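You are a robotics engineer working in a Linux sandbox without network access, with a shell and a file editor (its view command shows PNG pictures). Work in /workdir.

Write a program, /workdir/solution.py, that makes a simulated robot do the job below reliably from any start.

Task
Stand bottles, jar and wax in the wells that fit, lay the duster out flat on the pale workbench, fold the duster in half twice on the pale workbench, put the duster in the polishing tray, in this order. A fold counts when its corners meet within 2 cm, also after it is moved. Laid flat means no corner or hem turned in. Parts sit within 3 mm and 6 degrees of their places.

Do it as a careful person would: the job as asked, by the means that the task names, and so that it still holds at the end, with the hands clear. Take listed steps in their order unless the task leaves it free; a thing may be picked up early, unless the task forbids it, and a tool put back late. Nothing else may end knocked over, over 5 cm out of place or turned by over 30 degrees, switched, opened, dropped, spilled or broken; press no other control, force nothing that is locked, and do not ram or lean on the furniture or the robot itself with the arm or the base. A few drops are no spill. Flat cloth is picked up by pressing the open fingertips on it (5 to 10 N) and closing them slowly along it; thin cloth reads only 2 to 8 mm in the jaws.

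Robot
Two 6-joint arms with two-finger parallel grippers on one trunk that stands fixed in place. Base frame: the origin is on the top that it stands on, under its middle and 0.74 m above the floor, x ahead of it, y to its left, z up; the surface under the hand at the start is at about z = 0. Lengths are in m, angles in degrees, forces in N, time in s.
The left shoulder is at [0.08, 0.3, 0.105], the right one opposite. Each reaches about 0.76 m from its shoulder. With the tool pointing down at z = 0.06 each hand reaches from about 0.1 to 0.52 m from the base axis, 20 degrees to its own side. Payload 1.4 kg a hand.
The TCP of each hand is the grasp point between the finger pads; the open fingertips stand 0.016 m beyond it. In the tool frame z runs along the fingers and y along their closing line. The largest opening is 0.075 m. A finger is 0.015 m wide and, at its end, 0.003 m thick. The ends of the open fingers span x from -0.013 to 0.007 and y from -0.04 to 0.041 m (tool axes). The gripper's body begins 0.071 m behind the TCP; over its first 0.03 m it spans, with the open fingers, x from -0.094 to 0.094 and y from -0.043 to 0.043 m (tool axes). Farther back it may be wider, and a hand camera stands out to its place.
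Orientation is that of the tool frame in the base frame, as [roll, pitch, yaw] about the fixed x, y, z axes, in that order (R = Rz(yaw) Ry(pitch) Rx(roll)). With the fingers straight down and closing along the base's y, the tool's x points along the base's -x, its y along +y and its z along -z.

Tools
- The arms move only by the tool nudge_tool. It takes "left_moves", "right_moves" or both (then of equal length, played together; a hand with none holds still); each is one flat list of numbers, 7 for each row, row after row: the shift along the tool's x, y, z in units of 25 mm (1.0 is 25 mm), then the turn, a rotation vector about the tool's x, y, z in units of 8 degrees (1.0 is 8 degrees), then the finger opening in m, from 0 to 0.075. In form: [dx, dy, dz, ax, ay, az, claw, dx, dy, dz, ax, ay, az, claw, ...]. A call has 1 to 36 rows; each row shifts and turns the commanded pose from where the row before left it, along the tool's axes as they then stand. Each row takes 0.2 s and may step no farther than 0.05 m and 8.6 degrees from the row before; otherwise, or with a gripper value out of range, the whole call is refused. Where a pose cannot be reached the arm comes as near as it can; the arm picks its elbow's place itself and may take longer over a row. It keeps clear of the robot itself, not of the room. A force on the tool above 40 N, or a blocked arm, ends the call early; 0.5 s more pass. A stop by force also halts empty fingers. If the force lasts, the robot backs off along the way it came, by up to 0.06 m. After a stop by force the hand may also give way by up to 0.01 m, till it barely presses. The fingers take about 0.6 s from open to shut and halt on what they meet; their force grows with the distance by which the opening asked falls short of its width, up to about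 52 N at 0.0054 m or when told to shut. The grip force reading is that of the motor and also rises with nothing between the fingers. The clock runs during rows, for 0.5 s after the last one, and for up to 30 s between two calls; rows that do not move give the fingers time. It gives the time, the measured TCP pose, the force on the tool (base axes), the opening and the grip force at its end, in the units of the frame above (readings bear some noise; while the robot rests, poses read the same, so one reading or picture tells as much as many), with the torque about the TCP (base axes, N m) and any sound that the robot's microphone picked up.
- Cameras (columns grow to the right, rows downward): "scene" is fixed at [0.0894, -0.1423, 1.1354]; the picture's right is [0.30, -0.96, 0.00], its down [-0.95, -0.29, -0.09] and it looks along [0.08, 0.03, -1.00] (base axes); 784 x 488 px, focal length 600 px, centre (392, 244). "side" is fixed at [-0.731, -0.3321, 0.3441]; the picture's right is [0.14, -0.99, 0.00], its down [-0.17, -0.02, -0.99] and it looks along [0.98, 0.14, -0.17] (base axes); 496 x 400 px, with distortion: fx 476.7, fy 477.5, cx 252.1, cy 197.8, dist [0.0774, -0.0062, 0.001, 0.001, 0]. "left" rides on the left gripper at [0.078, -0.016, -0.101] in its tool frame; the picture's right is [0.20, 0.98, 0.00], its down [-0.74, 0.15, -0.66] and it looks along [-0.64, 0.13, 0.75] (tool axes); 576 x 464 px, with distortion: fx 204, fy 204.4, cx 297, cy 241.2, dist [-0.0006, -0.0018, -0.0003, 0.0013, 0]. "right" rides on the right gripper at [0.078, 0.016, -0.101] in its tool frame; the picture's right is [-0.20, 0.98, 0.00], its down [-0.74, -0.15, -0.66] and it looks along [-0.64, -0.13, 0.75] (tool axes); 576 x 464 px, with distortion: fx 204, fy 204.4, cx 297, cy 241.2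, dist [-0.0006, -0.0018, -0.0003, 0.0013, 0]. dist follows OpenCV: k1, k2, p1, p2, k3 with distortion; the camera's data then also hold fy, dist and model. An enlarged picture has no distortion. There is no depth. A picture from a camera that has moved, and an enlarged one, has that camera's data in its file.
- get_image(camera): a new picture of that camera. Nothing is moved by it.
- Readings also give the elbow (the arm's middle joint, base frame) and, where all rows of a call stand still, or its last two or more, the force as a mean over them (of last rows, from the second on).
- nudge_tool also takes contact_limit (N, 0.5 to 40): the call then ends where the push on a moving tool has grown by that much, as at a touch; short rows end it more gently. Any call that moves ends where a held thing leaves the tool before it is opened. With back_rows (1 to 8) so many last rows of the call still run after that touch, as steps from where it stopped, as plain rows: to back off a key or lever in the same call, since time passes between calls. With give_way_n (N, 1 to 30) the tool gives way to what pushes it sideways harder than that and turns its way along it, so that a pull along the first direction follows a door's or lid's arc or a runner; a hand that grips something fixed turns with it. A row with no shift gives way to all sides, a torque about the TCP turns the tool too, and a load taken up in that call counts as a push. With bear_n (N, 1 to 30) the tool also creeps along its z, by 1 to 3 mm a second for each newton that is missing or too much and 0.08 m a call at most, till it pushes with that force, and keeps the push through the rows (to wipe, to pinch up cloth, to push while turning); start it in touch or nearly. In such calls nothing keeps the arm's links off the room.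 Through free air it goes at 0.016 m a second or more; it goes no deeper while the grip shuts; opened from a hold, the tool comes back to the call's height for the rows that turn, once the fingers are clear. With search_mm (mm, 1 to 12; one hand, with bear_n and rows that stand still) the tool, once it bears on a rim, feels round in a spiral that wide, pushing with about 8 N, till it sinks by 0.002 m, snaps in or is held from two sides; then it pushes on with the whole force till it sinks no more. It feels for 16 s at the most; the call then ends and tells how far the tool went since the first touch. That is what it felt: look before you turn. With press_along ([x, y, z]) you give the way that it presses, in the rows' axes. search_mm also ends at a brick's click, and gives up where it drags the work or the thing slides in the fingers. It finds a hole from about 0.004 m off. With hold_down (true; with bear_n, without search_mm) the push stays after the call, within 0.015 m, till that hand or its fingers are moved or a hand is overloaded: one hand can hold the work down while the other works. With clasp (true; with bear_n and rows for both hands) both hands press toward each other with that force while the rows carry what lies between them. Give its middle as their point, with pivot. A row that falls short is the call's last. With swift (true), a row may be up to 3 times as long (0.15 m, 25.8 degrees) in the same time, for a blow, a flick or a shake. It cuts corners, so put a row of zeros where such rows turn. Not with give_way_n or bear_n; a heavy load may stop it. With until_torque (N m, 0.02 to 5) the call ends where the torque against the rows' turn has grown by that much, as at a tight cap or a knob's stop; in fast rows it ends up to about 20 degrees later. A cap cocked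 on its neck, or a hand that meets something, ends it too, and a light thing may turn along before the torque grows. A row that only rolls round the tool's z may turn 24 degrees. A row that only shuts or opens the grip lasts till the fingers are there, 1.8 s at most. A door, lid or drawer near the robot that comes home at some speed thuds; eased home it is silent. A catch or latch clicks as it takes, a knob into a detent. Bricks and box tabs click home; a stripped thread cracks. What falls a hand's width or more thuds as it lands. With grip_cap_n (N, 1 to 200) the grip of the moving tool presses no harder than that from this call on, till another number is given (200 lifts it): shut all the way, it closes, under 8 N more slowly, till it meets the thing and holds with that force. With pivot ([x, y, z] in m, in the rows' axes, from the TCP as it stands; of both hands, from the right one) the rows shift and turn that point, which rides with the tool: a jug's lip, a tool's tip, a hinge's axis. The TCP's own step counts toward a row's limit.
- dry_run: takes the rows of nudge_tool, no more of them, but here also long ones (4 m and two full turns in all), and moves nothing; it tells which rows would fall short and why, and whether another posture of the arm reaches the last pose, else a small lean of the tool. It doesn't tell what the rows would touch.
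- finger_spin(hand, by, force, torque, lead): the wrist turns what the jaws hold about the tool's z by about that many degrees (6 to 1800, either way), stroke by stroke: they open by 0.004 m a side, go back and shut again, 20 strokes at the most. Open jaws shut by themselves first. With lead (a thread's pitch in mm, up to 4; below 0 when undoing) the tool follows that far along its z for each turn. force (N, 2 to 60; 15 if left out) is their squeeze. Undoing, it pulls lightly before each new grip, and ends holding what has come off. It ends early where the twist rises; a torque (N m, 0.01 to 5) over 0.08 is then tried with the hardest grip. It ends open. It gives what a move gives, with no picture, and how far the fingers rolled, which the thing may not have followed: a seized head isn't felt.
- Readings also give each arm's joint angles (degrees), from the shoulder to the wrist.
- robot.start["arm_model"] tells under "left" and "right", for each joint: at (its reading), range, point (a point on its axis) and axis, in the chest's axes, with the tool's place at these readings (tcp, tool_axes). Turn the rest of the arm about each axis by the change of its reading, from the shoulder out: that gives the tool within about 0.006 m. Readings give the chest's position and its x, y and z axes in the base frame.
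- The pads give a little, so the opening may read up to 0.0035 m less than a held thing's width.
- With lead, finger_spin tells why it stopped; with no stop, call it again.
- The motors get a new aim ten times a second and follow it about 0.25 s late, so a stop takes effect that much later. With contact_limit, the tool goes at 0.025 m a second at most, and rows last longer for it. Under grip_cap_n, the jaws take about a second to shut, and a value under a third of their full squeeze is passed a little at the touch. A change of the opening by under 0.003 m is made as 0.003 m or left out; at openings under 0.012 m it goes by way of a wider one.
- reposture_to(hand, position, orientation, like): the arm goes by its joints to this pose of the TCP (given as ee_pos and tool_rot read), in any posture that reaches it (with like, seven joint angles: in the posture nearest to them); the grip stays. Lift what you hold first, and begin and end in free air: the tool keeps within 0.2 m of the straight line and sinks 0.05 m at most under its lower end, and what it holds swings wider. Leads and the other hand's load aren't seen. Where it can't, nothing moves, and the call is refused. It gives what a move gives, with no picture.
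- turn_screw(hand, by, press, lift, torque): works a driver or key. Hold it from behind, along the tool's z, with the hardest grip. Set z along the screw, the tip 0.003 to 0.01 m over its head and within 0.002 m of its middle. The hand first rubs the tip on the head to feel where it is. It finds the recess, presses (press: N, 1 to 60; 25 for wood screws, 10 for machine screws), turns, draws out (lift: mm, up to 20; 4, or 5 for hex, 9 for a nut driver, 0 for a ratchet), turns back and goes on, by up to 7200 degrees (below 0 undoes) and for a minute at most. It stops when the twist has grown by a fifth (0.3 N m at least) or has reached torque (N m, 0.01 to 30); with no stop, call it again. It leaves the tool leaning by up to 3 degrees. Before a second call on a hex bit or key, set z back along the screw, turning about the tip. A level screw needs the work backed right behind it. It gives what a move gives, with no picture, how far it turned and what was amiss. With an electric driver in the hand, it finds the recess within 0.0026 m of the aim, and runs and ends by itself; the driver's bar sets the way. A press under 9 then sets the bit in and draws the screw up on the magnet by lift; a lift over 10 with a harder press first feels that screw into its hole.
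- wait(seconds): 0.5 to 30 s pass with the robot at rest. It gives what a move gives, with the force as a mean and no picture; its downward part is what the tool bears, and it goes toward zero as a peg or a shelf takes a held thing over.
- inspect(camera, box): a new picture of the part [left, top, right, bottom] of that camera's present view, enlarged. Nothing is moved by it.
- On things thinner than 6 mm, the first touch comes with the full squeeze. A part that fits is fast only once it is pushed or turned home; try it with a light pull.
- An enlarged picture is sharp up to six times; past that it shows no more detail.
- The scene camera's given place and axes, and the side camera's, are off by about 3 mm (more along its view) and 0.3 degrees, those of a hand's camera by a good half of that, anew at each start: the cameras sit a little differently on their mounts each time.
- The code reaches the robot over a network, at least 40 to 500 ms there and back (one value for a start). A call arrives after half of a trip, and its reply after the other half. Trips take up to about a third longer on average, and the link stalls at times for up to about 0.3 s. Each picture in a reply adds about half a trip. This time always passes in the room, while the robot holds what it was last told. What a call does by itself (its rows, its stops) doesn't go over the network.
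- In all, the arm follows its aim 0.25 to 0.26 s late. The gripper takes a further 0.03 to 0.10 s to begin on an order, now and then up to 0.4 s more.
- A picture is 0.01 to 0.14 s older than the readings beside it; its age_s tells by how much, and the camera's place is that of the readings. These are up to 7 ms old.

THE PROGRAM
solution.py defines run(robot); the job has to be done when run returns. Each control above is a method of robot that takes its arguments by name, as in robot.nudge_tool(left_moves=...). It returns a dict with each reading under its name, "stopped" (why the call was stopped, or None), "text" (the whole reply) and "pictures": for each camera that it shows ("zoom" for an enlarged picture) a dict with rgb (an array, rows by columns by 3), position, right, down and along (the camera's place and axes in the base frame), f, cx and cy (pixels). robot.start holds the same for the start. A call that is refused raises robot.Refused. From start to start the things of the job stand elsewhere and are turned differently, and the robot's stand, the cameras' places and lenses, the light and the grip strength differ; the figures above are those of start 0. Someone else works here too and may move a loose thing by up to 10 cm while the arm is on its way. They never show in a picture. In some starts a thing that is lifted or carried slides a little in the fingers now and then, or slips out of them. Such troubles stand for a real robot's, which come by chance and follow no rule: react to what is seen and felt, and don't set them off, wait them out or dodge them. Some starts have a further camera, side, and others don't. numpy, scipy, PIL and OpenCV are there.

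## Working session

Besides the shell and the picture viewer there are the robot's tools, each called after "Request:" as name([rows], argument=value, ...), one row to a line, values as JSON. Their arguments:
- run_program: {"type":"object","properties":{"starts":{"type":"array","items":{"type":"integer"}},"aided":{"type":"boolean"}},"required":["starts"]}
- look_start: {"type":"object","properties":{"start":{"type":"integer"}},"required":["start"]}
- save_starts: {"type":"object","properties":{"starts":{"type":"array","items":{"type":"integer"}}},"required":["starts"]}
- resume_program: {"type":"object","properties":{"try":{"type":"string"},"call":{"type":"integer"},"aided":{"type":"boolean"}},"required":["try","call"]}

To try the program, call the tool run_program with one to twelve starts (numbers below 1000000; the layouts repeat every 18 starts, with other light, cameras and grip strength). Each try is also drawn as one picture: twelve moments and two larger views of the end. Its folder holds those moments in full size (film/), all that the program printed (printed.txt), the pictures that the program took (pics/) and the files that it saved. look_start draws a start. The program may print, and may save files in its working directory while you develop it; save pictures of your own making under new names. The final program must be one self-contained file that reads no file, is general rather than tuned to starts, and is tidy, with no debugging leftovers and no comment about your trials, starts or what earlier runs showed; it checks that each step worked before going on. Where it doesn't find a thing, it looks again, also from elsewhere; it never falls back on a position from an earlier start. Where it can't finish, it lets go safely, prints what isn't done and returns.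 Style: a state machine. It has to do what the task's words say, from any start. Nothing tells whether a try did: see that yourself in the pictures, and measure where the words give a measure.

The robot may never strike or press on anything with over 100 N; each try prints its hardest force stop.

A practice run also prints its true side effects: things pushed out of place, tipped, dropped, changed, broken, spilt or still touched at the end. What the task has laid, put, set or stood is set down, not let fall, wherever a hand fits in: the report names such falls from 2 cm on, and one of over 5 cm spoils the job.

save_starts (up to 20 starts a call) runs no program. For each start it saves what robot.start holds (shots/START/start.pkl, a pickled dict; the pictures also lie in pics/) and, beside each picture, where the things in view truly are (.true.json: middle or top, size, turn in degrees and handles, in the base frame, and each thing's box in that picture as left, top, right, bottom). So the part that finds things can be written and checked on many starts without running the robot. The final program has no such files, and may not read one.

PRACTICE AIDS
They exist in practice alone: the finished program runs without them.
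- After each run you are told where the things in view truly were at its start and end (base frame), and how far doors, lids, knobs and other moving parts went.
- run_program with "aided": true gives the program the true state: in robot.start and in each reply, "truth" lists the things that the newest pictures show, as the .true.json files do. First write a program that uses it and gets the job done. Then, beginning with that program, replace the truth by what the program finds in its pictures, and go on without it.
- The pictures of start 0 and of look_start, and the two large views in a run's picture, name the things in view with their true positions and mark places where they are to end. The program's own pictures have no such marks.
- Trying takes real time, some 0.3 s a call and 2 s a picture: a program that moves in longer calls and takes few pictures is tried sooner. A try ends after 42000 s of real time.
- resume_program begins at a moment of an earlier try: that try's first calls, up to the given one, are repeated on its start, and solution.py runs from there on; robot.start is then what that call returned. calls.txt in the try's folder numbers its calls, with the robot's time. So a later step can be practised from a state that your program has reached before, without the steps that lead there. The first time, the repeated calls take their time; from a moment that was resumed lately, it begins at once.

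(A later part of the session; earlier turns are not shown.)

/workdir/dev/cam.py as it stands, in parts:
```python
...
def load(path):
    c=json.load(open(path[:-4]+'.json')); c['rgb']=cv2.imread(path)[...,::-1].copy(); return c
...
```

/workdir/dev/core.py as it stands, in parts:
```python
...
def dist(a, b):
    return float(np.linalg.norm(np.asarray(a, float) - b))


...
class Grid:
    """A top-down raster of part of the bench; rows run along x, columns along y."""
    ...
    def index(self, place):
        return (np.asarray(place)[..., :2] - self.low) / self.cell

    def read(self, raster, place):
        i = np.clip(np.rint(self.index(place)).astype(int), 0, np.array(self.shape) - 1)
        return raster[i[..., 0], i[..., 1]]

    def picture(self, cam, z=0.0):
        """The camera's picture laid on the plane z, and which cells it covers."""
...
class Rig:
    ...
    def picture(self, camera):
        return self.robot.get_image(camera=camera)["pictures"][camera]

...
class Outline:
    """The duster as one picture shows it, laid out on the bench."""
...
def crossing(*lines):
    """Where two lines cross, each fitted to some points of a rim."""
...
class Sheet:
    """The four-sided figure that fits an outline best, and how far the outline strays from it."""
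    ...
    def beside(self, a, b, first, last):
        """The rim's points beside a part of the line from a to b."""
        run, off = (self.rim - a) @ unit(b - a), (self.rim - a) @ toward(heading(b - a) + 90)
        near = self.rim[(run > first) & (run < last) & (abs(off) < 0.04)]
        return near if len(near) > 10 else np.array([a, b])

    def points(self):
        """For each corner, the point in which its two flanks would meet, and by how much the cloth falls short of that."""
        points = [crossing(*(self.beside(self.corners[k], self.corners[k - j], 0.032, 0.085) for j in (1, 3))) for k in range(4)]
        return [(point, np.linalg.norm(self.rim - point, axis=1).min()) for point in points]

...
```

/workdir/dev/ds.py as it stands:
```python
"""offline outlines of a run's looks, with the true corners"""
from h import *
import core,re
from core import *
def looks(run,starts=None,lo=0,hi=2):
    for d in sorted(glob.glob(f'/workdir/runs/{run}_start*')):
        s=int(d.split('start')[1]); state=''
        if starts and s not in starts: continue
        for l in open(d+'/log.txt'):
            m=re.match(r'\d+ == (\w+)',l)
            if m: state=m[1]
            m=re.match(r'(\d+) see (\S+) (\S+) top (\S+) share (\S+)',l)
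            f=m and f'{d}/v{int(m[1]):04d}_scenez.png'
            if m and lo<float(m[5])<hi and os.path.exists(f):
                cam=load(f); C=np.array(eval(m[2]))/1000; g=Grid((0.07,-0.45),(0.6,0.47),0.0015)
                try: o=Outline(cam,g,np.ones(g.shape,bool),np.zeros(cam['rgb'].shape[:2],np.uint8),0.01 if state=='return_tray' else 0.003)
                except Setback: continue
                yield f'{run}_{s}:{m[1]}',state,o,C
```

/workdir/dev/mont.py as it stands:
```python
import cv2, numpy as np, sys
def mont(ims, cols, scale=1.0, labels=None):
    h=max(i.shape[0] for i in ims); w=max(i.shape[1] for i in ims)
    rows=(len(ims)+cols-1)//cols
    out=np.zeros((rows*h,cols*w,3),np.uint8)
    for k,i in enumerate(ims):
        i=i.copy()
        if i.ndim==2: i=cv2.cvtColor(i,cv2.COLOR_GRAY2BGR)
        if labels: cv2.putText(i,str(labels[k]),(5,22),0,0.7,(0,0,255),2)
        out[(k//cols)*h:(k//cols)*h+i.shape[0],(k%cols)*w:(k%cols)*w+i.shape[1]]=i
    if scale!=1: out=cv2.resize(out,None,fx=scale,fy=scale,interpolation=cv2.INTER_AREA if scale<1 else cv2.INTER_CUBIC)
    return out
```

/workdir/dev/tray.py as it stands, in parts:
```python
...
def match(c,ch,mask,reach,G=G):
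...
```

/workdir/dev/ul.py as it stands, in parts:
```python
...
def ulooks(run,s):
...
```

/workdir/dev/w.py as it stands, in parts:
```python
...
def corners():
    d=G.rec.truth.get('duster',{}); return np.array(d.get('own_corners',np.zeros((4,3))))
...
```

View /workdir/view/m.png

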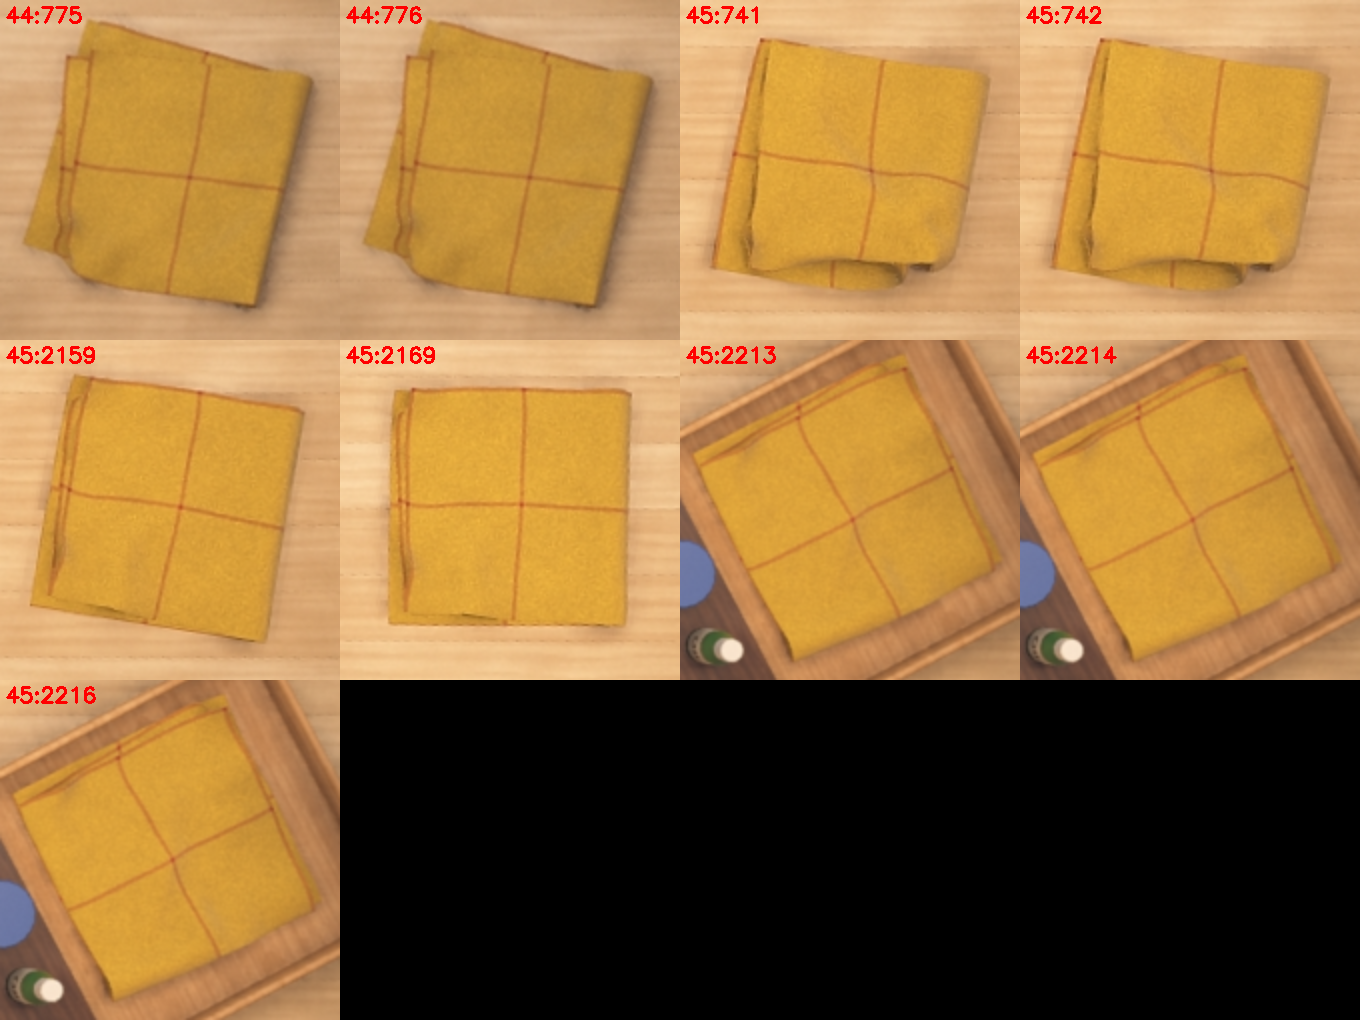

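```bash
cd /workdir; cat > dev/f2.py <<'E'
"""fold-2 results: offsets of the layers (bottom first) along the fold's run and along the end, from the bottom layer"""
import sys,re,glob,os
import numpy as np
for d in sorted(d for r in sys.argv[1:] for d in glob.glob(f'/workdir/runs/{r}_start*')):
    if not os.path.exists(d+'/log.txt'): continue
    state=''; info={}
    for l in open(d+'/log.txt'):
        m=re.match(r'(\d+) == (\w+)',l)
        if m: state=m[2]
        m=re.match(r'(\d+) +shut \[(.*?)\] (\S+) (\S+) tool (\S+)',l)
        if m and state=='fold_again': info=dict(tool=m[5],w=m[2]); 
        m=re.match(r'(\d+) +lying (\w+) (\S+) (\S+) expected (\S+) (\S+)',l)
        if m:
            C=np.array(eval(m[6])); k=np.argsort(C[:,2])[:2]; info['seen']=m[2][0]+str((np.array(eval(m[3]))-C[k,:2]).tolist()).replace(' ',''); info['yaw']=float(m[4]); info['low']=k
        m=re.match(r'(\d+) +(laid|released) \[(.*?)\] \[(.*?)\] (\S+)',l)
        if m and state=='fold_again': info[m[2]]=np.array(eval(m[5]))
        m=re.match(r'(\d+) see (\S+) (\S+) top (\S+) share (\S+) (\S+) stray (\d+)',l)
        if m and 'released' in info and state in('stow_duster','return_tray') and info.get('st')!=state:
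            C=np.array(eval(m[2]),float); low=info['low']; side=np.sign(C[:,1].mean()) if state=='stow_duster' else info['side']; info['side']=side
            a=np.radians(info['yaw']) if state=='stow_duster' else 0; along=np.array([np.cos(a),np.sin(a)]); ahead=side*np.array([-np.sin(a),np.cos(a)])
            if state=='stow_duster': info['o']=np.argsort(C[:,2]+100*~np.isin(np.arange(4),low))
            o=info['o']; D=C[o]-C[o[0]]; g=max(np.linalg.norm(p-q) for p in C for q in C)
            print(d[14:],m[1],state[:4],'run',np.rint(D[1:,:2]@ahead).astype(int),'along',np.rint(D[1:,:2]@along).astype(int),'z',C[o,2].astype(int),'gap %d'%g,*([info.get('tool'),info['seen'],info['yaw']] if state=='stow_duster' else []),m[6],'s'+m[7]); info['st']=state
E
python3 dev/f2.py 13[3-9] 14[0-4]; grep -n "lying\|laid\|released\|shut\|hem " runs/143_start20/log.txt | head
```

```text
143_start18 876 stow run [-6  0 -1] along [ 2  8 10] z [1 1 8 9] gap 12 [[-11,-2,-20],[-9,-2,-23]] T[[6,4],[6,-3]] -1.3 [188,181,179,167] s6
143_start18 917 retu run [-5 -1  0] along [-1  9 10] z [ 8  7 12 14] gap 13 [176,190,147,176] s27
143_start20 486 stow run [ 3 -5 -5] along [0 6 2] z [1 2 6 8] gap 10 [[-3,1,-20],[-5,2,-21]] T[[5,-3],[5,-6]] 0.1 [177,175,177,178] s7
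143_start21 584 stow run [  -9    6 -109] along [  -3   -7 -167] z [1 1 3 5] gap 199 [[-11,4,-19],[-17,-28,-4]] T[[-4,2],[-7,-5]] -2.0 [177,181,175,174] s7
143_start35 472 stow run [ 7 11  9] along [ 5 -6 -4] z [ 1  2  7 10] gap 13 [[-9,1,-18],[-8,1,-21]] T[[1,7],[-2,0]] -1.9 [178,177,175,167] s5
99:457     shut [0.0747, 0.0021] [329,78,30] [[333,61,41],[344,410,4],[344,406,2],[331,61,40]] tool [[-3,1,-20],[-5,2,-21]] d 2 351
100:468   lying True [169,52] -0.5 expected [170,69] [[334,62,32],[344,410,4],[344,406,2],[331,62,31]]
102:476   hem [0.0018, 0.0021] ['[181,85,11]', '[329,78,20]'] [[332,62,32],[337,401,4],[337,398,2],[330,62,31]] [340, 337, 2, 3, 340, 337]
104:479   lying True [373,65] 0.1 expected [336,70] [[329,-170,189],[368,71,5],[368,68,3],[327,-171,188]]
105:481   laid [0.0018, 0.0021] ['[217,31,9]', '[367,42,14]'] [[372,47,40],[363,89,3],[363,86,1],[369,46,40]] [56, 55, 3, 3, 57, 56]
106:483   released [0.0189, 0.0186] ['[215,90,51]', '[368,102,56]'] [[375,88,6],[369,96,2],[369,93,1],[371,88,8]] [10, 9, 4, 3, 10, 8]
114:505   hem [0.0023, 0.0186] ['[241,78,9]', '[494,-150,311]'] [[395,208,6],[389,216,2],[389,213,1],[391,206,7]] [10, 9, 4, 3, 11, 9]
116:513   laid [0.0023, 0.0396] ['[241,80,23]', '[319,79,24]'] [[395,207,6],[390,216,2],[389,213,1],[391,206,7]] [11, 9, 4, 3, 11, 9]
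117:515   released [0.0192, 0.0396] ['[193,119,95]', '[319,79,24]'] [[395,208,5],[390,217,2],[389,214,1],[391,207,6]] [10, 9, 4, 3, 10, 8]
118:520     shut [0.0192, 0.0027] [320,72,14] [[393,208,5],[388,216,2],[388,213,1],[389,207,7]] tool [[-66,61,122],[-70,60,124]] d 5 10
```

```bash
cd /workdir; for r in 143_start18 143_start35 143_start21 14[0-2]_start9 13[5-9]_start9; do echo $r; for d in runs/$r; do grep -h " lying\| raised\| laid\| released" $d/log.txt | head -5 | cut -c1-150 | sed "s/\[0\.[0-9]*, 0\.[0-9]*\] //"; done; done 2>/dev/null | head -60
```

```text
143_start18
858   lying True [172,-52] 0.4 expected [169,-67] [[353,-411,7],[339,-60,34],[341,-62,32],[352,-404,7]]
868   raised ['[325,176,161]', '[188,171,150]'] [[340,-73,7],[332,176,186],[334,177,185],[340,-66,7]] [306, 306, 6, 2, 301, 301]
869   lying True [346,-69] -1.3 expected [336,-70] [[340,-73,7],[332,176,186],[334,177,185],[340,-66,7]]
871   laid ['[338,-44,13]', '[198,-33,9]'] [[337,-84,1],[349,-47,37],[350,-47,36],[339,-77,1]] [52, 52, 7, 1, 47, 47]
873   released ['[338,-107,54]', '[192,-93,50]'] [[336,-119,1],[344,-119,8],[346,-118,9],[338,-113,1]] [10, 12, 6, 2, 10, 12]
143_start35
455   lying True [161,55] -2.0 expected [165,67] [[356,405,2],[332,56,32],[334,58,30],[353,397,1]]
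464   raised ['[175,-168,150]', '[322,-174,160]'] [[350,71,2],[325,-177,182],[326,-178,180],[347,64,1]] [307, 307, 7, 2, 302, 301]
465   lying True [348,71] -1.9 expected [330,70] [[350,71,2],[325,-177,182],[326,-178,180],[347,64,1]]
467   laid ['[191,45,9]', '[339,47,14]'] [[347,78,2],[346,47,34],[348,47,33],[345,70,1]] [44, 43, 8, 2, 40, 39]
469   released ['[190,105,52]', '[345,109,52]'] [[350,88,2],[339,92,7],[341,90,10],[345,81,1]] [12, 12, 8, 4, 13, 13]
143_start21
565   lying True [174,44] 1.0 expected [171,57] [[362,404,2],[359,396,1],[352,50,8],[347,53,31]]
576   raised ['[185,-169,151]', '[331,-176,159]'] [[361,70,2],[358,63,1],[223,-217,69],[339,-174,184]] [7, 325, 305, 318, 300, 168]
577   lying True [354,65] -2.0 expected [341,70] [[361,70,2],[358,63,1],[223,-217,69],[339,-174,184]]
579   laid ['[200,39,9]', '[344,42,12]'] [[361,77,2],[358,68,1],[209,-53,6],[356,46,36]] [9, 200, 46, 192, 41, 179]
581   released ['[198,99,52]', '[350,103,53]'] [[361,91,1],[358,82,1],[190,-12,5],[354,97,3]] [9, 199, 9, 192, 15, 196]
14[0-2]_start9
421   laid ['[234,45,18]', '[306,38,26]'] [[401,152,1],[388,144,13],[398,157,2],[399,147,2]] [19, 5, 5, 19, 15, 10]
423   released ['[207,22,21]', '[306,38,26]'] [[401,153,1],[388,145,13],[398,158,3],[399,147,2]] [19, 6, 6, 19, 15, 11]
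418   laid ['[233,47,23]', '[310,39,24]'] [[402,162,1],[390,154,13],[400,167,3],[401,156,2]] [18, 5, 6, 19, 15, 11]
420   released ['[187,89,95]', '[310,39,24]'] [[402,163,1],[390,155,13],[400,167,3],[401,157,2]] [18, 4, 6, 18, 15, 10]
13[5-9]_start9
```

```bash
cd /workdir; cat > dev/t47.py <<'E'
from ul import *
want={45:[(414,426),(648,661),(1066,1078),(1173,1185),(1293,1306,1316),(1488,1503),(1661,1673,1686),(479,489),(1007,1018),(1428,1438),(1603,1616)],44:[(521,531,542),(2040,2051)]}
ims=[];labs=[]
for s,groups in want.items():
    for g in groups:
        cams=[load(f'/workdir/runs/146_start{s}/pics/{n}_zoom.png') for n in g]; G=Grid((0.07,-0.3),(0.6,0.42),0.0015)
        o=Outline(cams[0],G,np.ones(G.shape,bool),np.zeros(cams[0]['rgb'].shape[:2],np.uint8)); p,gap=max(Sheet(o).points(),key=lambda c:c[1])
        for n,c in zip(g,cams):
            im=Grid(p-0.05,p+0.05,0.0005).picture(c,0.003)[0][::-1,::-1,::-1].copy(); cv2.circle(im,(100,100),2,(255,0,0),-1); ims.append(im); labs.append(str(n))
cv2.imwrite('/workdir/view/m.png',mont(ims,8,1,labs))
E
dev/py dev/t47.py
```

```text
(no output)
```

View /workdir/view/m.png

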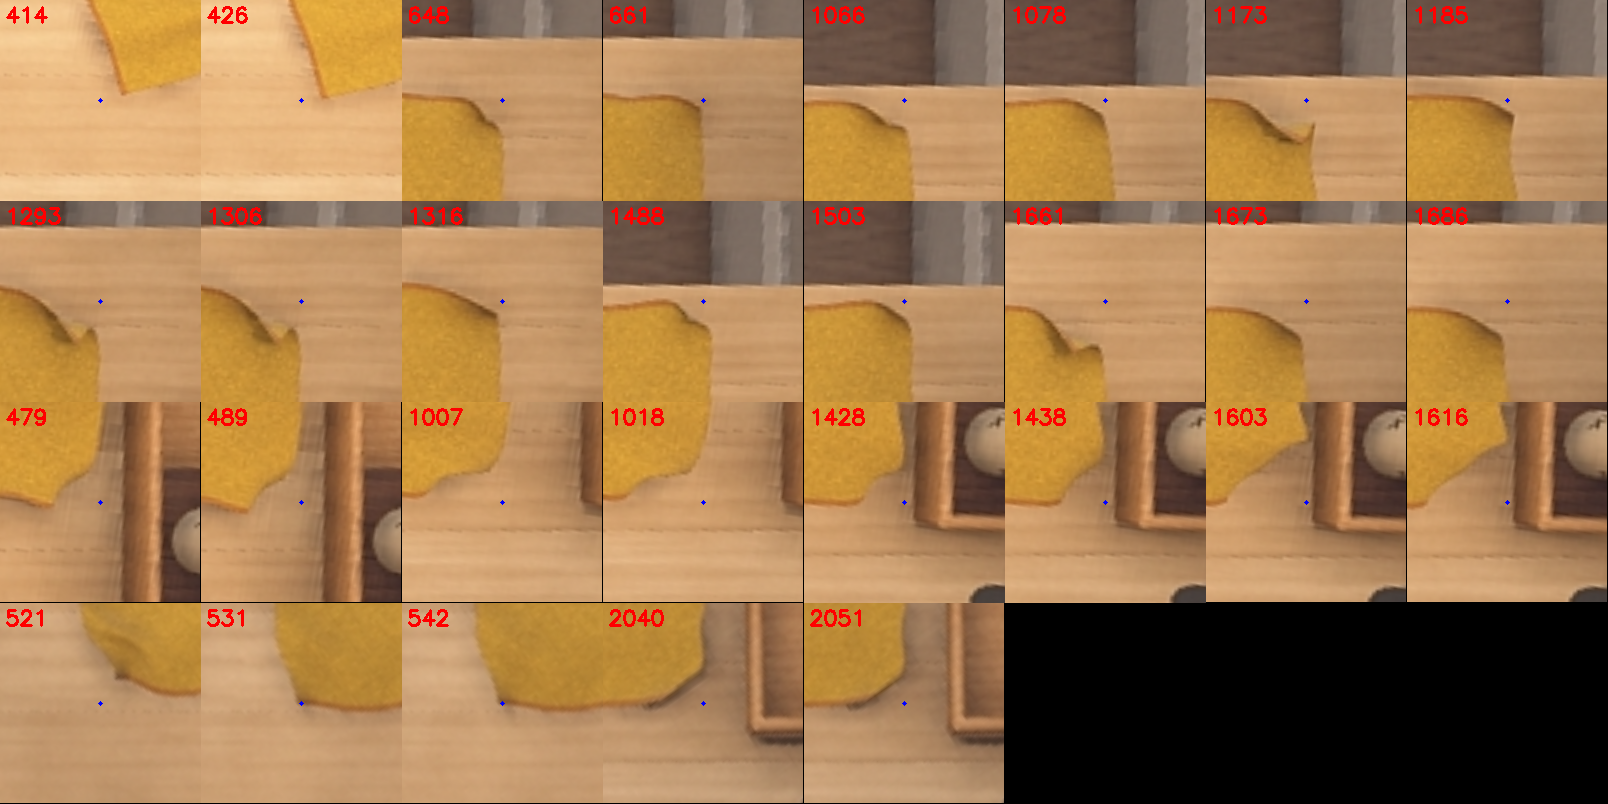

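```bash
cd /workdir; cat > dev/t48.py <<'E'
from ds import *
from ul import ulooks
from mont import mont
rows=[]
def angle(o,p,r=0.016):
    n=int(r/o.grid.cell)+1; disc=np.hypot(*(np.indices((2*n+1,2*n+1))-n))*o.grid.cell<r
    a=360*o.grid.read(cv2.filter2D(o.mask.astype(np.float32),-1,disc/disc.sum()),o.rim)
    d=np.linalg.norm(o.rim-p,axis=1); near=d<d.min()+0.015; k=np.flatnonzero(near)[a[near].argmin()]; return a[k],o.rim[k]
def add(name,o,C):
    S=Sheet(o)
    for (p,gap),c in zip(S.points(),S.corners):
        a,q=angle(o,c); gg=np.linalg.norm(o.rim-c,axis=1).min()
        im=o.rgb; i=o.grid.index(p).astype(int); crop=im[max(i[0]-30,0):i[0]+30,max(i[1]-30,0):i[1]+30][::-1,::-1,::-1]
        if crop.shape[:2]!=(60,60): continue
        t=C[np.linalg.norm(C[:,:2]-c,axis=1).argmin()] if C is not None else None
        rows.append((name,a,1000*gap,1000*gg,-1 if t is None else 1000*dist(t[:2],q),-1 if t is None else 1000*t[2],cv2.resize(crop,(120,120))))
last=None
for run in('143','120'):
    for name,st,o,C in looks(run,None,0.93,2):
        if last is not None and abs(C-last).max()<0.002: continue
        last=C; add(name,o,C)
pickle.dump(rows,open('/tmp/t48.pkl','wb'))
R=np.array([r[1:6] for r in rows]); print(len(R))
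for lo,hi in zip([0,105,110,115,120,125,130,135,140],[105,110,115,120,125,130,135,140,200]):
    r=R[(R[:,0]>=lo)&(R[:,0]<hi)]
    if len(r): print(lo,hi,len(r),'gap',np.percentile(r[:,1],[10,50,90]).round(),'true tip off',np.percentile(r[:,3],[10,50,90,100]).round(),'z',np.percentile(r[:,4],[10,50,90,100]).round())
sel=sorted([r for r in rows if r[1]>112 or r[2]>8 or r[4]>12],key=lambda r:r[1]); sel=sel[::max(1,len(sel)//84+1)]
ims=[]
for r in sel:
    im=r[6].copy(); cv2.putText(im,'%d g%d'%(r[1],r[2]),(2,12),0,0.42,(0,0,255),1); cv2.putText(im,'o%d z%d'%(r[4],r[5]),(2,116),0,0.42,(255,0,0),1); ims.append(im)
cv2.imwrite('/workdir/view/m.png',mont(ims,12,1))
E
time dev/py dev/t48.py
```

```text
295
0 105 6 gap [1. 4. 6.] true tip off [2. 4. 7. 8.] z [2. 4. 8. 8.]
105 110 7 gap [1. 2. 4.] true tip off [ 4.  8.  9. 11.] z [ 1.  2.  5. 10.]
110 115 37 gap [1. 3. 5.] true tip off [ 1.  6. 10. 17.] z [ 1.  2.  6. 16.]
115 120 32 gap [0. 3. 7.] true tip off [ 3.  5.  9. 14.] z [ 1.  1.  6. 12.]
120 125 89 gap [1. 3. 5.] true tip off [ 2.  6. 13. 19.] z [ 1.  1.  8. 16.]
125 130 59 gap [2. 4. 7.] true tip off [ 2.  8. 11. 14.] z [ 1.  1.  6. 10.]
130 135 23 gap [ 2.  5. 14.] true tip off [ 3.  7. 15. 21.] z [ 1.  1.  6. 12.]
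135 140 21 gap [ 5. 12. 16.] true tip off [ 3. 15. 22. 34.] z [ 1.  1. 12. 20.]
140 200 21 gap [ 4.  9. 15.] true tip off [ 5. 12. 19. 35.] z [ 1.  1. 15. 17.]
real	0m11.579s
user	0m10.636s
sys	0m1.180s
```

View /workdir/view/m.png

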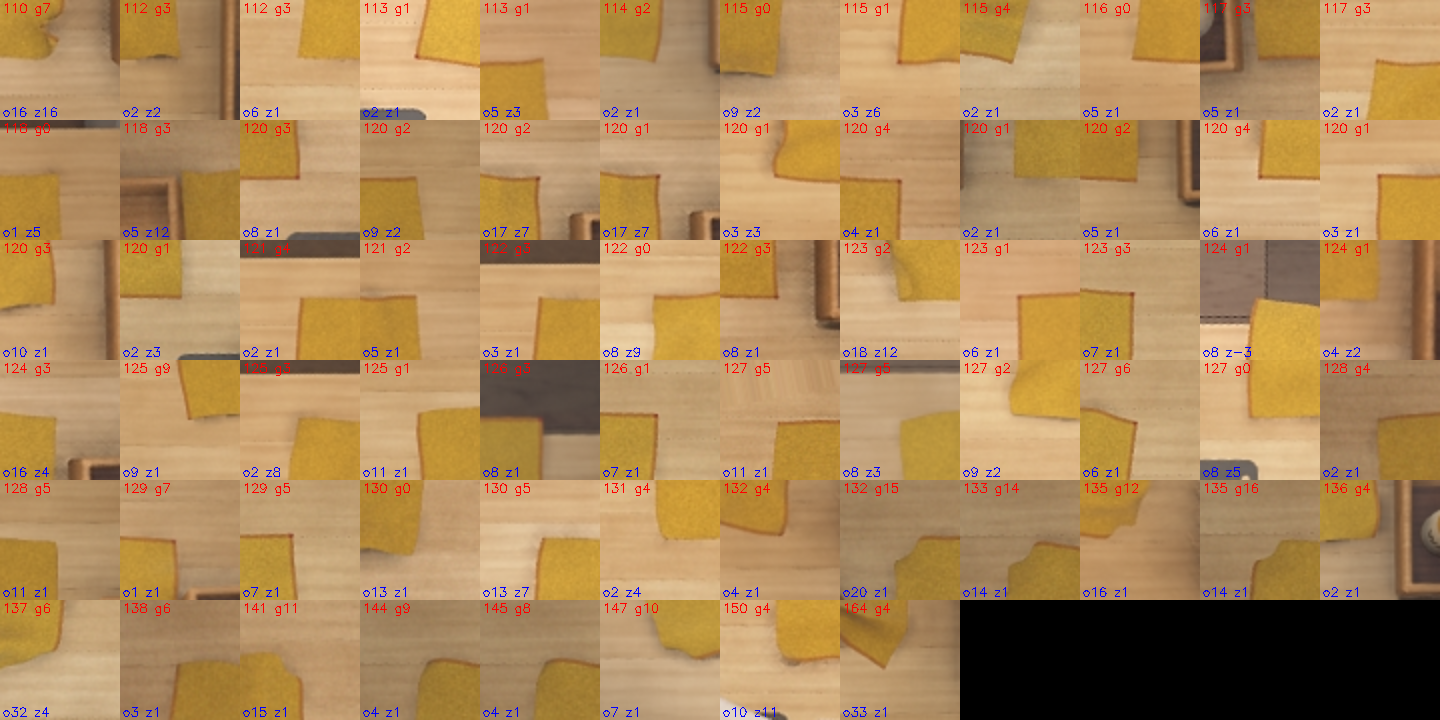

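```bash
cd /workdir; cat > dev/t49.py <<'E'
from ds import *
from ul import ulooks
from mont import mont
rows=[]
RANGES=((.022,.045),(.026,.06),(.032,.085))
def add(name,o,C):
    S=Sheet(o)
    for k,c in enumerate(S.corners):
        ps=[crossing(*(S.beside(c,S.corners[k-j],*r) for j in(1,3))) for r in RANGES]+[c]
        g=[1000*np.linalg.norm(S.rim-p,axis=1).min() for p in ps]
        i=o.grid.index(ps[2]).astype(int); crop=o.rgb[max(i[0]-30,0):i[0]+30,max(i[1]-30,0):i[1]+30][::-1,::-1,::-1]
        if crop.shape[:2]==(60,60): rows.append((name,g,cv2.resize(crop,(130,130))))
last=None
for run in('143','120'):
    for name,st,o,C in looks(run,None,0.93,2):
        if last is not None and abs(C-last).max()<0.003: continue
        last=C; add(name,o,C)
for s in(44,45):
    ln=0
    for n,o in ulooks('146',s):
        if o.share>.93 and n-ln>3: add(str(n),o,None)
        ln=n
sel=sorted([r for r in rows if max(r[1][:3])>7.5],key=lambda r:r[1][1]); print(len(rows),len(sel)); ims=[]
for r in sel[:96]:
    im=r[2].copy(); cv2.putText(im,'%d %d %d %d'%tuple(r[1]),(2,12),0,0.45,(0,0,255),1); ims.append(im)
cv2.imwrite('/workdir/view/m.png',mont(ims,12,1))
E
time dev/py dev/t49.py
```

```text
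457 104
real	0m21.689s
user	0m18.641s
sys	0m2.674s
```

View /workdir/view/m.png

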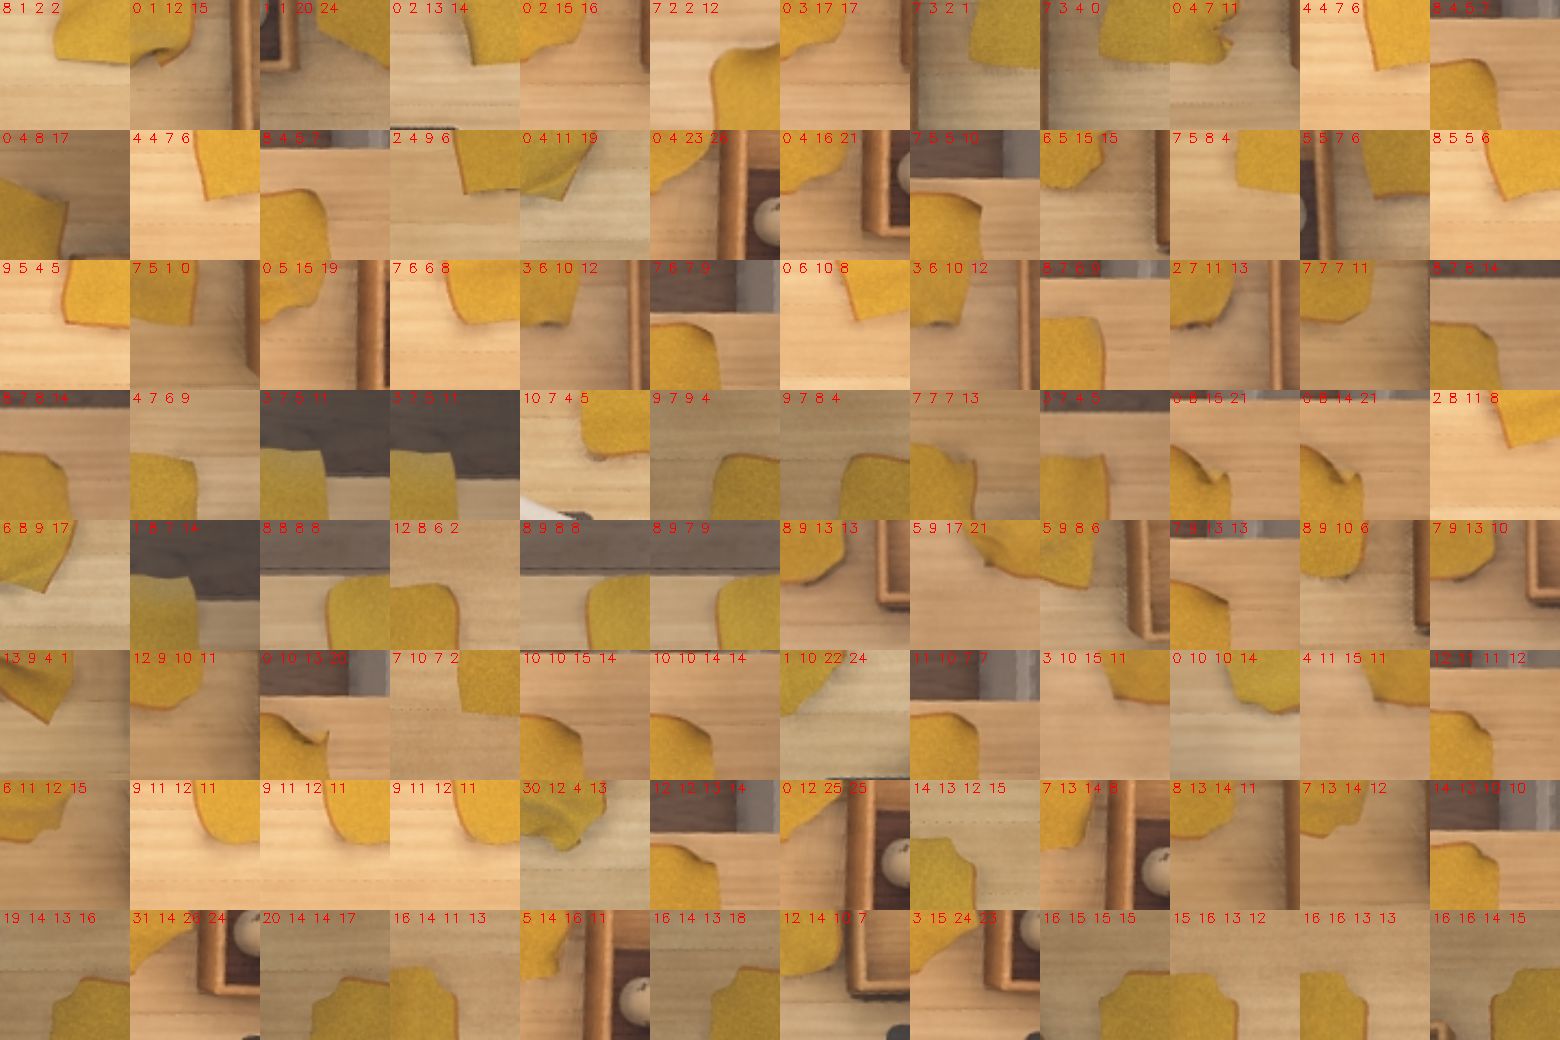

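```bash
cd /workdir; cat > dev/t50.py <<'E'
from ds import *
def flat2(o):
    S=Sheet(o); L=S.lengths
    return o.share>.925 and S.side_gap<.01 and S.stray<.016 and L.min()>.33 and L.max()<.37 and (L[:2]+L[2:]).min()/2>.338 and all(g<.0095 for _,g in S.points()),S
last=None; cur=None; err=[]
for name,st,o,C in looks('143',None,0.92,2):
    if last is not None and abs(C-last).max()<0.002: continue
    last=C; ok,S=flat2(o)
    if name.split(':')[0]!=cur: cur=name.split(':')[0]; print('\n',cur,end=' ')
    T=np.sort([dist(C[k],C[k-1]) for k in range(4)]); D=min(dist(C[0],C[2]),dist(C[1],C[3]))
    print(name.split(':')[1]+('[FLAT min%d diag%d z%d]'%(1000*T[0],1000*D,1000*C[:,2].max()) if ok else ''),end=' ')
    if ok: err.append(1000*(S.lengths.mean()-T.mean()))
print('\n',np.round(err))
E
dev/py dev/t50.py
```

```text
 143_18 376 445 494 569[FLAT min321 diag466 z4] 579[FLAT min320 diag462 z4] 777[FLAT min341 diag484 z3] 786[FLAT min341 diag484 z2] 
 143_19 433 500[FLAT min349 diag496 z5] 
 143_20 395[FLAT min348 diag492 z2] 717[FLAT min327 diag483 z10] 
 143_21 319 366[FLAT min338 diag482 z2] 375[FLAT min339 diag485 z2] 432 
 143_23 371[FLAT min348 diag495 z6] 555[FLAT min340 diag484 z14] 567[FLAT min340 diag489 z11] 715 769[FLAT min328 diag475 z13] 782[FLAT min335 diag481 z11] 810[FLAT min334 diag480 z12] 
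 143_25 601 613 624 703 724 
 143_28 329[FLAT min339 diag490 z9] 339[FLAT min342 diag490 z9] 373 425 473[FLAT min344 diag485 z10] 518[FLAT min337 diag487 z8] 564 576 718 728[FLAT min336 diag472 z4] 783 805 
 143_32 381[FLAT min334 diag489 z1] 521[FLAT min347 diag497 z4] 
 143_35 373[FLAT min344 diag486 z2] 383[FLAT min343 diag487 z2] 
 143_40 496 517 583 593 
 143_48 404 475 485 512 574 586 642 737 828 838 
 [ 8.  9.  3.  3. -1. -0.  4. -1. -1. -0.  5.  3.  3.  1.  1.  3.  3.  0.  3.  5.  1. -0.  0.  0.]
```

```bash
cd /workdir; cat > dev/t51.py <<'E'
from ds import *
from mont import mont
want=sys.argv[1].split(','); ims=[];labs=[]
for name,st,o,C in looks('143',{int(w.split(':')[0]) for w in want},0.9,2):
    if name[4:] in want:
        S=Sheet(o); G=Grid(S.middle-0.22,S.middle+0.22,0.001); cam=load(f'/workdir/runs/143_start{name[4:].split(":")[0]}/v{int(name.split(":")[1]):04d}_scenez.png'); im=G.picture(cam,0.003)[0][::-1,::-1,::-1].copy()
        for q in C: i=G.index(q); cv2.circle(im,(int(G.shape[1]-1-i[1]),int(G.shape[0]-1-i[0])),3,(255,0,0),-1)
        ims.append(im); labs.append(name[4:]+' '+str(np.rint(1000*S.lengths).astype(int))+' %.0f'%(1000*S.stray))
cv2.imwrite('/workdir/view/m.png',mont(ims,3,1,labs))
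E
dev/py dev/t51.py 18:569,20:717,23:769,28:728,21:366,32:381
```

```text
(no output)
```

View /workdir/view/m.png

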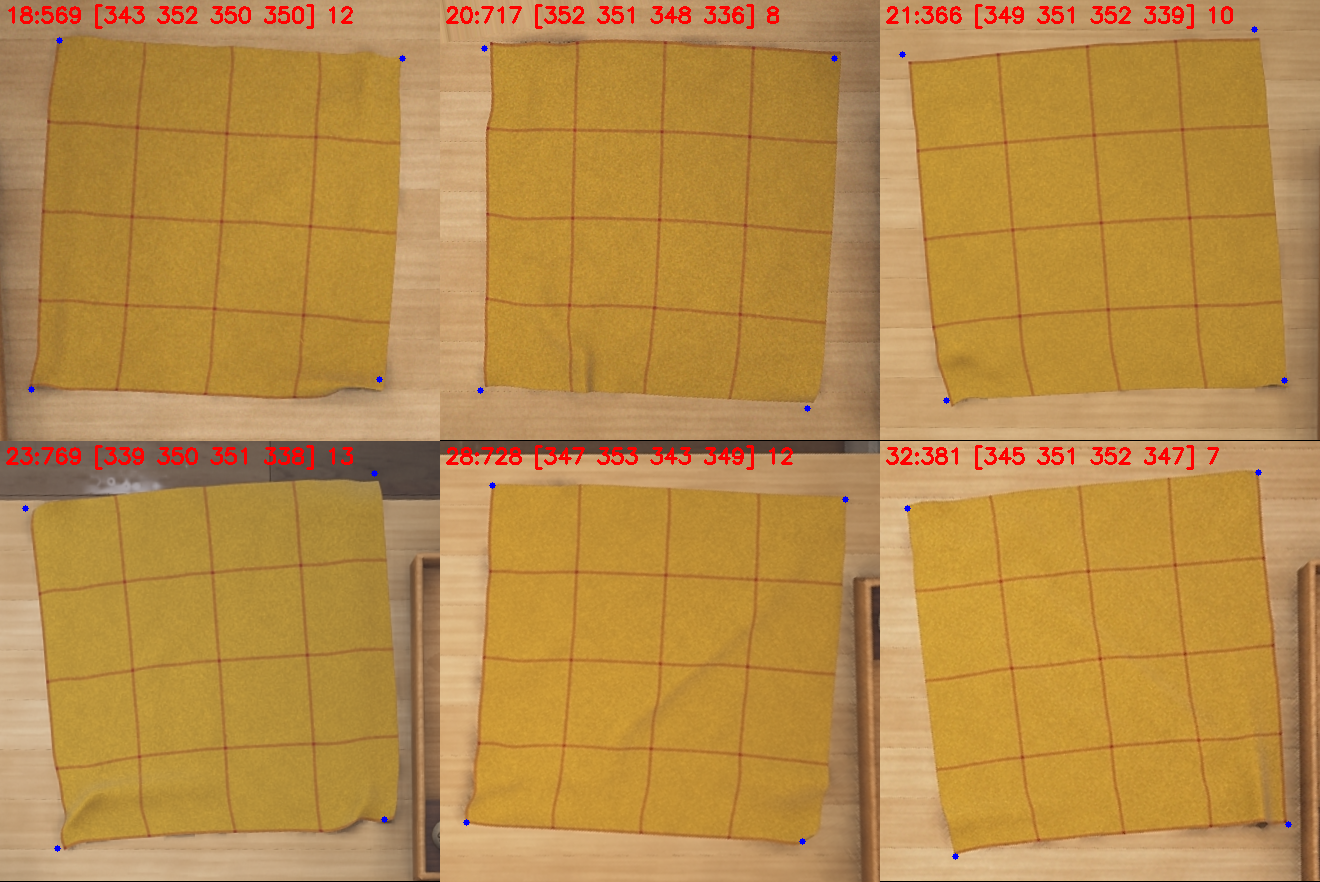

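```bash
cd /workdir; cat > dev/t52.py <<'E'
from h import *
from core import *
from mont import mont
ims=[]
for f in('768_zoom','770_right'):
    cam=load(f'/workdir/runs/146_start44/pics/{f}.png'); ims.append(cv2.resize(cam['rgb'][...,::-1],(576,464)))
    G=Grid((0.1,-0.2),(0.45,0.22),0.0008); ims.append(cv2.resize(G.picture(cam,0.003)[0][::-1,::-1,::-1],(576,464)))
cv2.imwrite('/workdir/view/m.png',mont(ims,2,1))
E
dev/py dev/t52.py; grep -n "def finger_mask" -A14 dev/core.py; grep -n "def arm_mask" -A16 dev/core.py; grep -n "def hidden" -A14 dev/core.py
```

```text
723:def finger_mask(rgb):
724-    """The dark grey gripper in the lower part of a hand picture."""
725-    smooth = cv2.GaussianBlur(rgb.astype(np.float32), (0, 0), 1.5)
726-    most, least = smooth.max(2), smooth.min(2)
727-    mask = (most - least < 0.22 * most + 3) & (most < 110)
728-    mask[:int(0.41 * len(mask))] = False
729-    return cv2.dilate(mask.astype(np.uint8), np.ones((9, 9), np.uint8))
730-
731-
732-def image_normals(cam, points, normals):
733-    """Unit vectors in the picture across level edges, on the side of their normals."""
734-    pixels = project(cam, points)
735-    across = (project(cam, points + 1e-4 * np.cross(normals, UP)) - pixels)[:, ::-1] * [1, -1]
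736-    across /= np.linalg.norm(across, axis=1, keepdims=True) + 1e-12
737-    return across * np.sign(((project(cam, points + 1e-4 * normals) - pixels) * across).sum(1))[:, None]
912:    def arm_mask(self, cam):
913-        """Where the arms show in a picture of the scene camera."""
914-        mask = np.zeros(cam["rgb"].shape[:2], np.uint8)
915-        for arm in self.rig.arms:
916-            centres, radii = arm.resting_spheres()
917-            sizes = cam["f"] * (radii + 0.006) / ((centres - cam["position"]) @ cam["along"])
918-            for pixel, size in zip(project(cam, centres), sizes):
919-                cv2.circle(mask, tuple(int(v) for v in pixel), int(size), 1, -1)
920-        return mask
921-
922-
923-# ---------------------------------------------------------------- calibration
924-
925-def hand_camera_at(arm, q):
926-    """The hand camera as it would stand at joint angles q."""
927-    p, R = arm.true_pose(q)
928-    return carried(arm.camera, R, p)
533:def hidden_by(points, eye, foot, radius, height):
534-    """Which points an upright cylinder hides from the eye."""
535-    low, run = points[:, :2], (on_level(points, eye, foot[2] + height) - points)[:, :2]
536-    t = np.clip(((foot[:2] - low) * run).sum(1) / ((run ** 2).sum(1) + 1e-12), 0, 1)
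537-    return np.linalg.norm(low + t[:, None] * run - foot[:2], axis=1) < radius
538-
539-
540-class Tray:
541-    """The tray's place, the outline of cloth in it, and the model of its edges, which also serves to locate cameras."""
542-
543-    def __init__(self, containers):
544-        self.containers = containers
545-        self.middle, self.yaw = None, 0.0
546-        self.cloth = np.ones((1, 2))
547-
--
885:    def hidden(self, arm, q, points):
886-        """Which points the arm hides from the scene camera."""
887-        centres, radii = arm.spheres(q, arm.width)
888-        eye = self.rig.scene["position"]
889-        rays = (points - eye) / np.linalg.norm(points - eye, axis=1, keepdims=True)
890-        return (np.linalg.norm(np.cross(rays[:, None], centres - eye), axis=2) < radii + 0.02).any(1)
891-
892-    def clear_view(self, points):
893-        """Take the arms out of the scene camera's view of the points; one that is hemmed in waits for the other."""
894-        waiting = sorted(self.rig.arms, key=lambda arm: arm.tip()[2])
895-        for arm in waiting:
896-            if self.hidden(arm, arm.motor_joints(arm.aim), points).any() or arm.tip()[2] < 0.15:
897-                if not self.stand_aside(arm, lambda q: self.hidden(arm, q, points).mean()) and len(waiting) == 2:
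898-                    self.make_way(arm, [arm.motor_joints()], 0.1)
899-                    waiting.append(arm)
```

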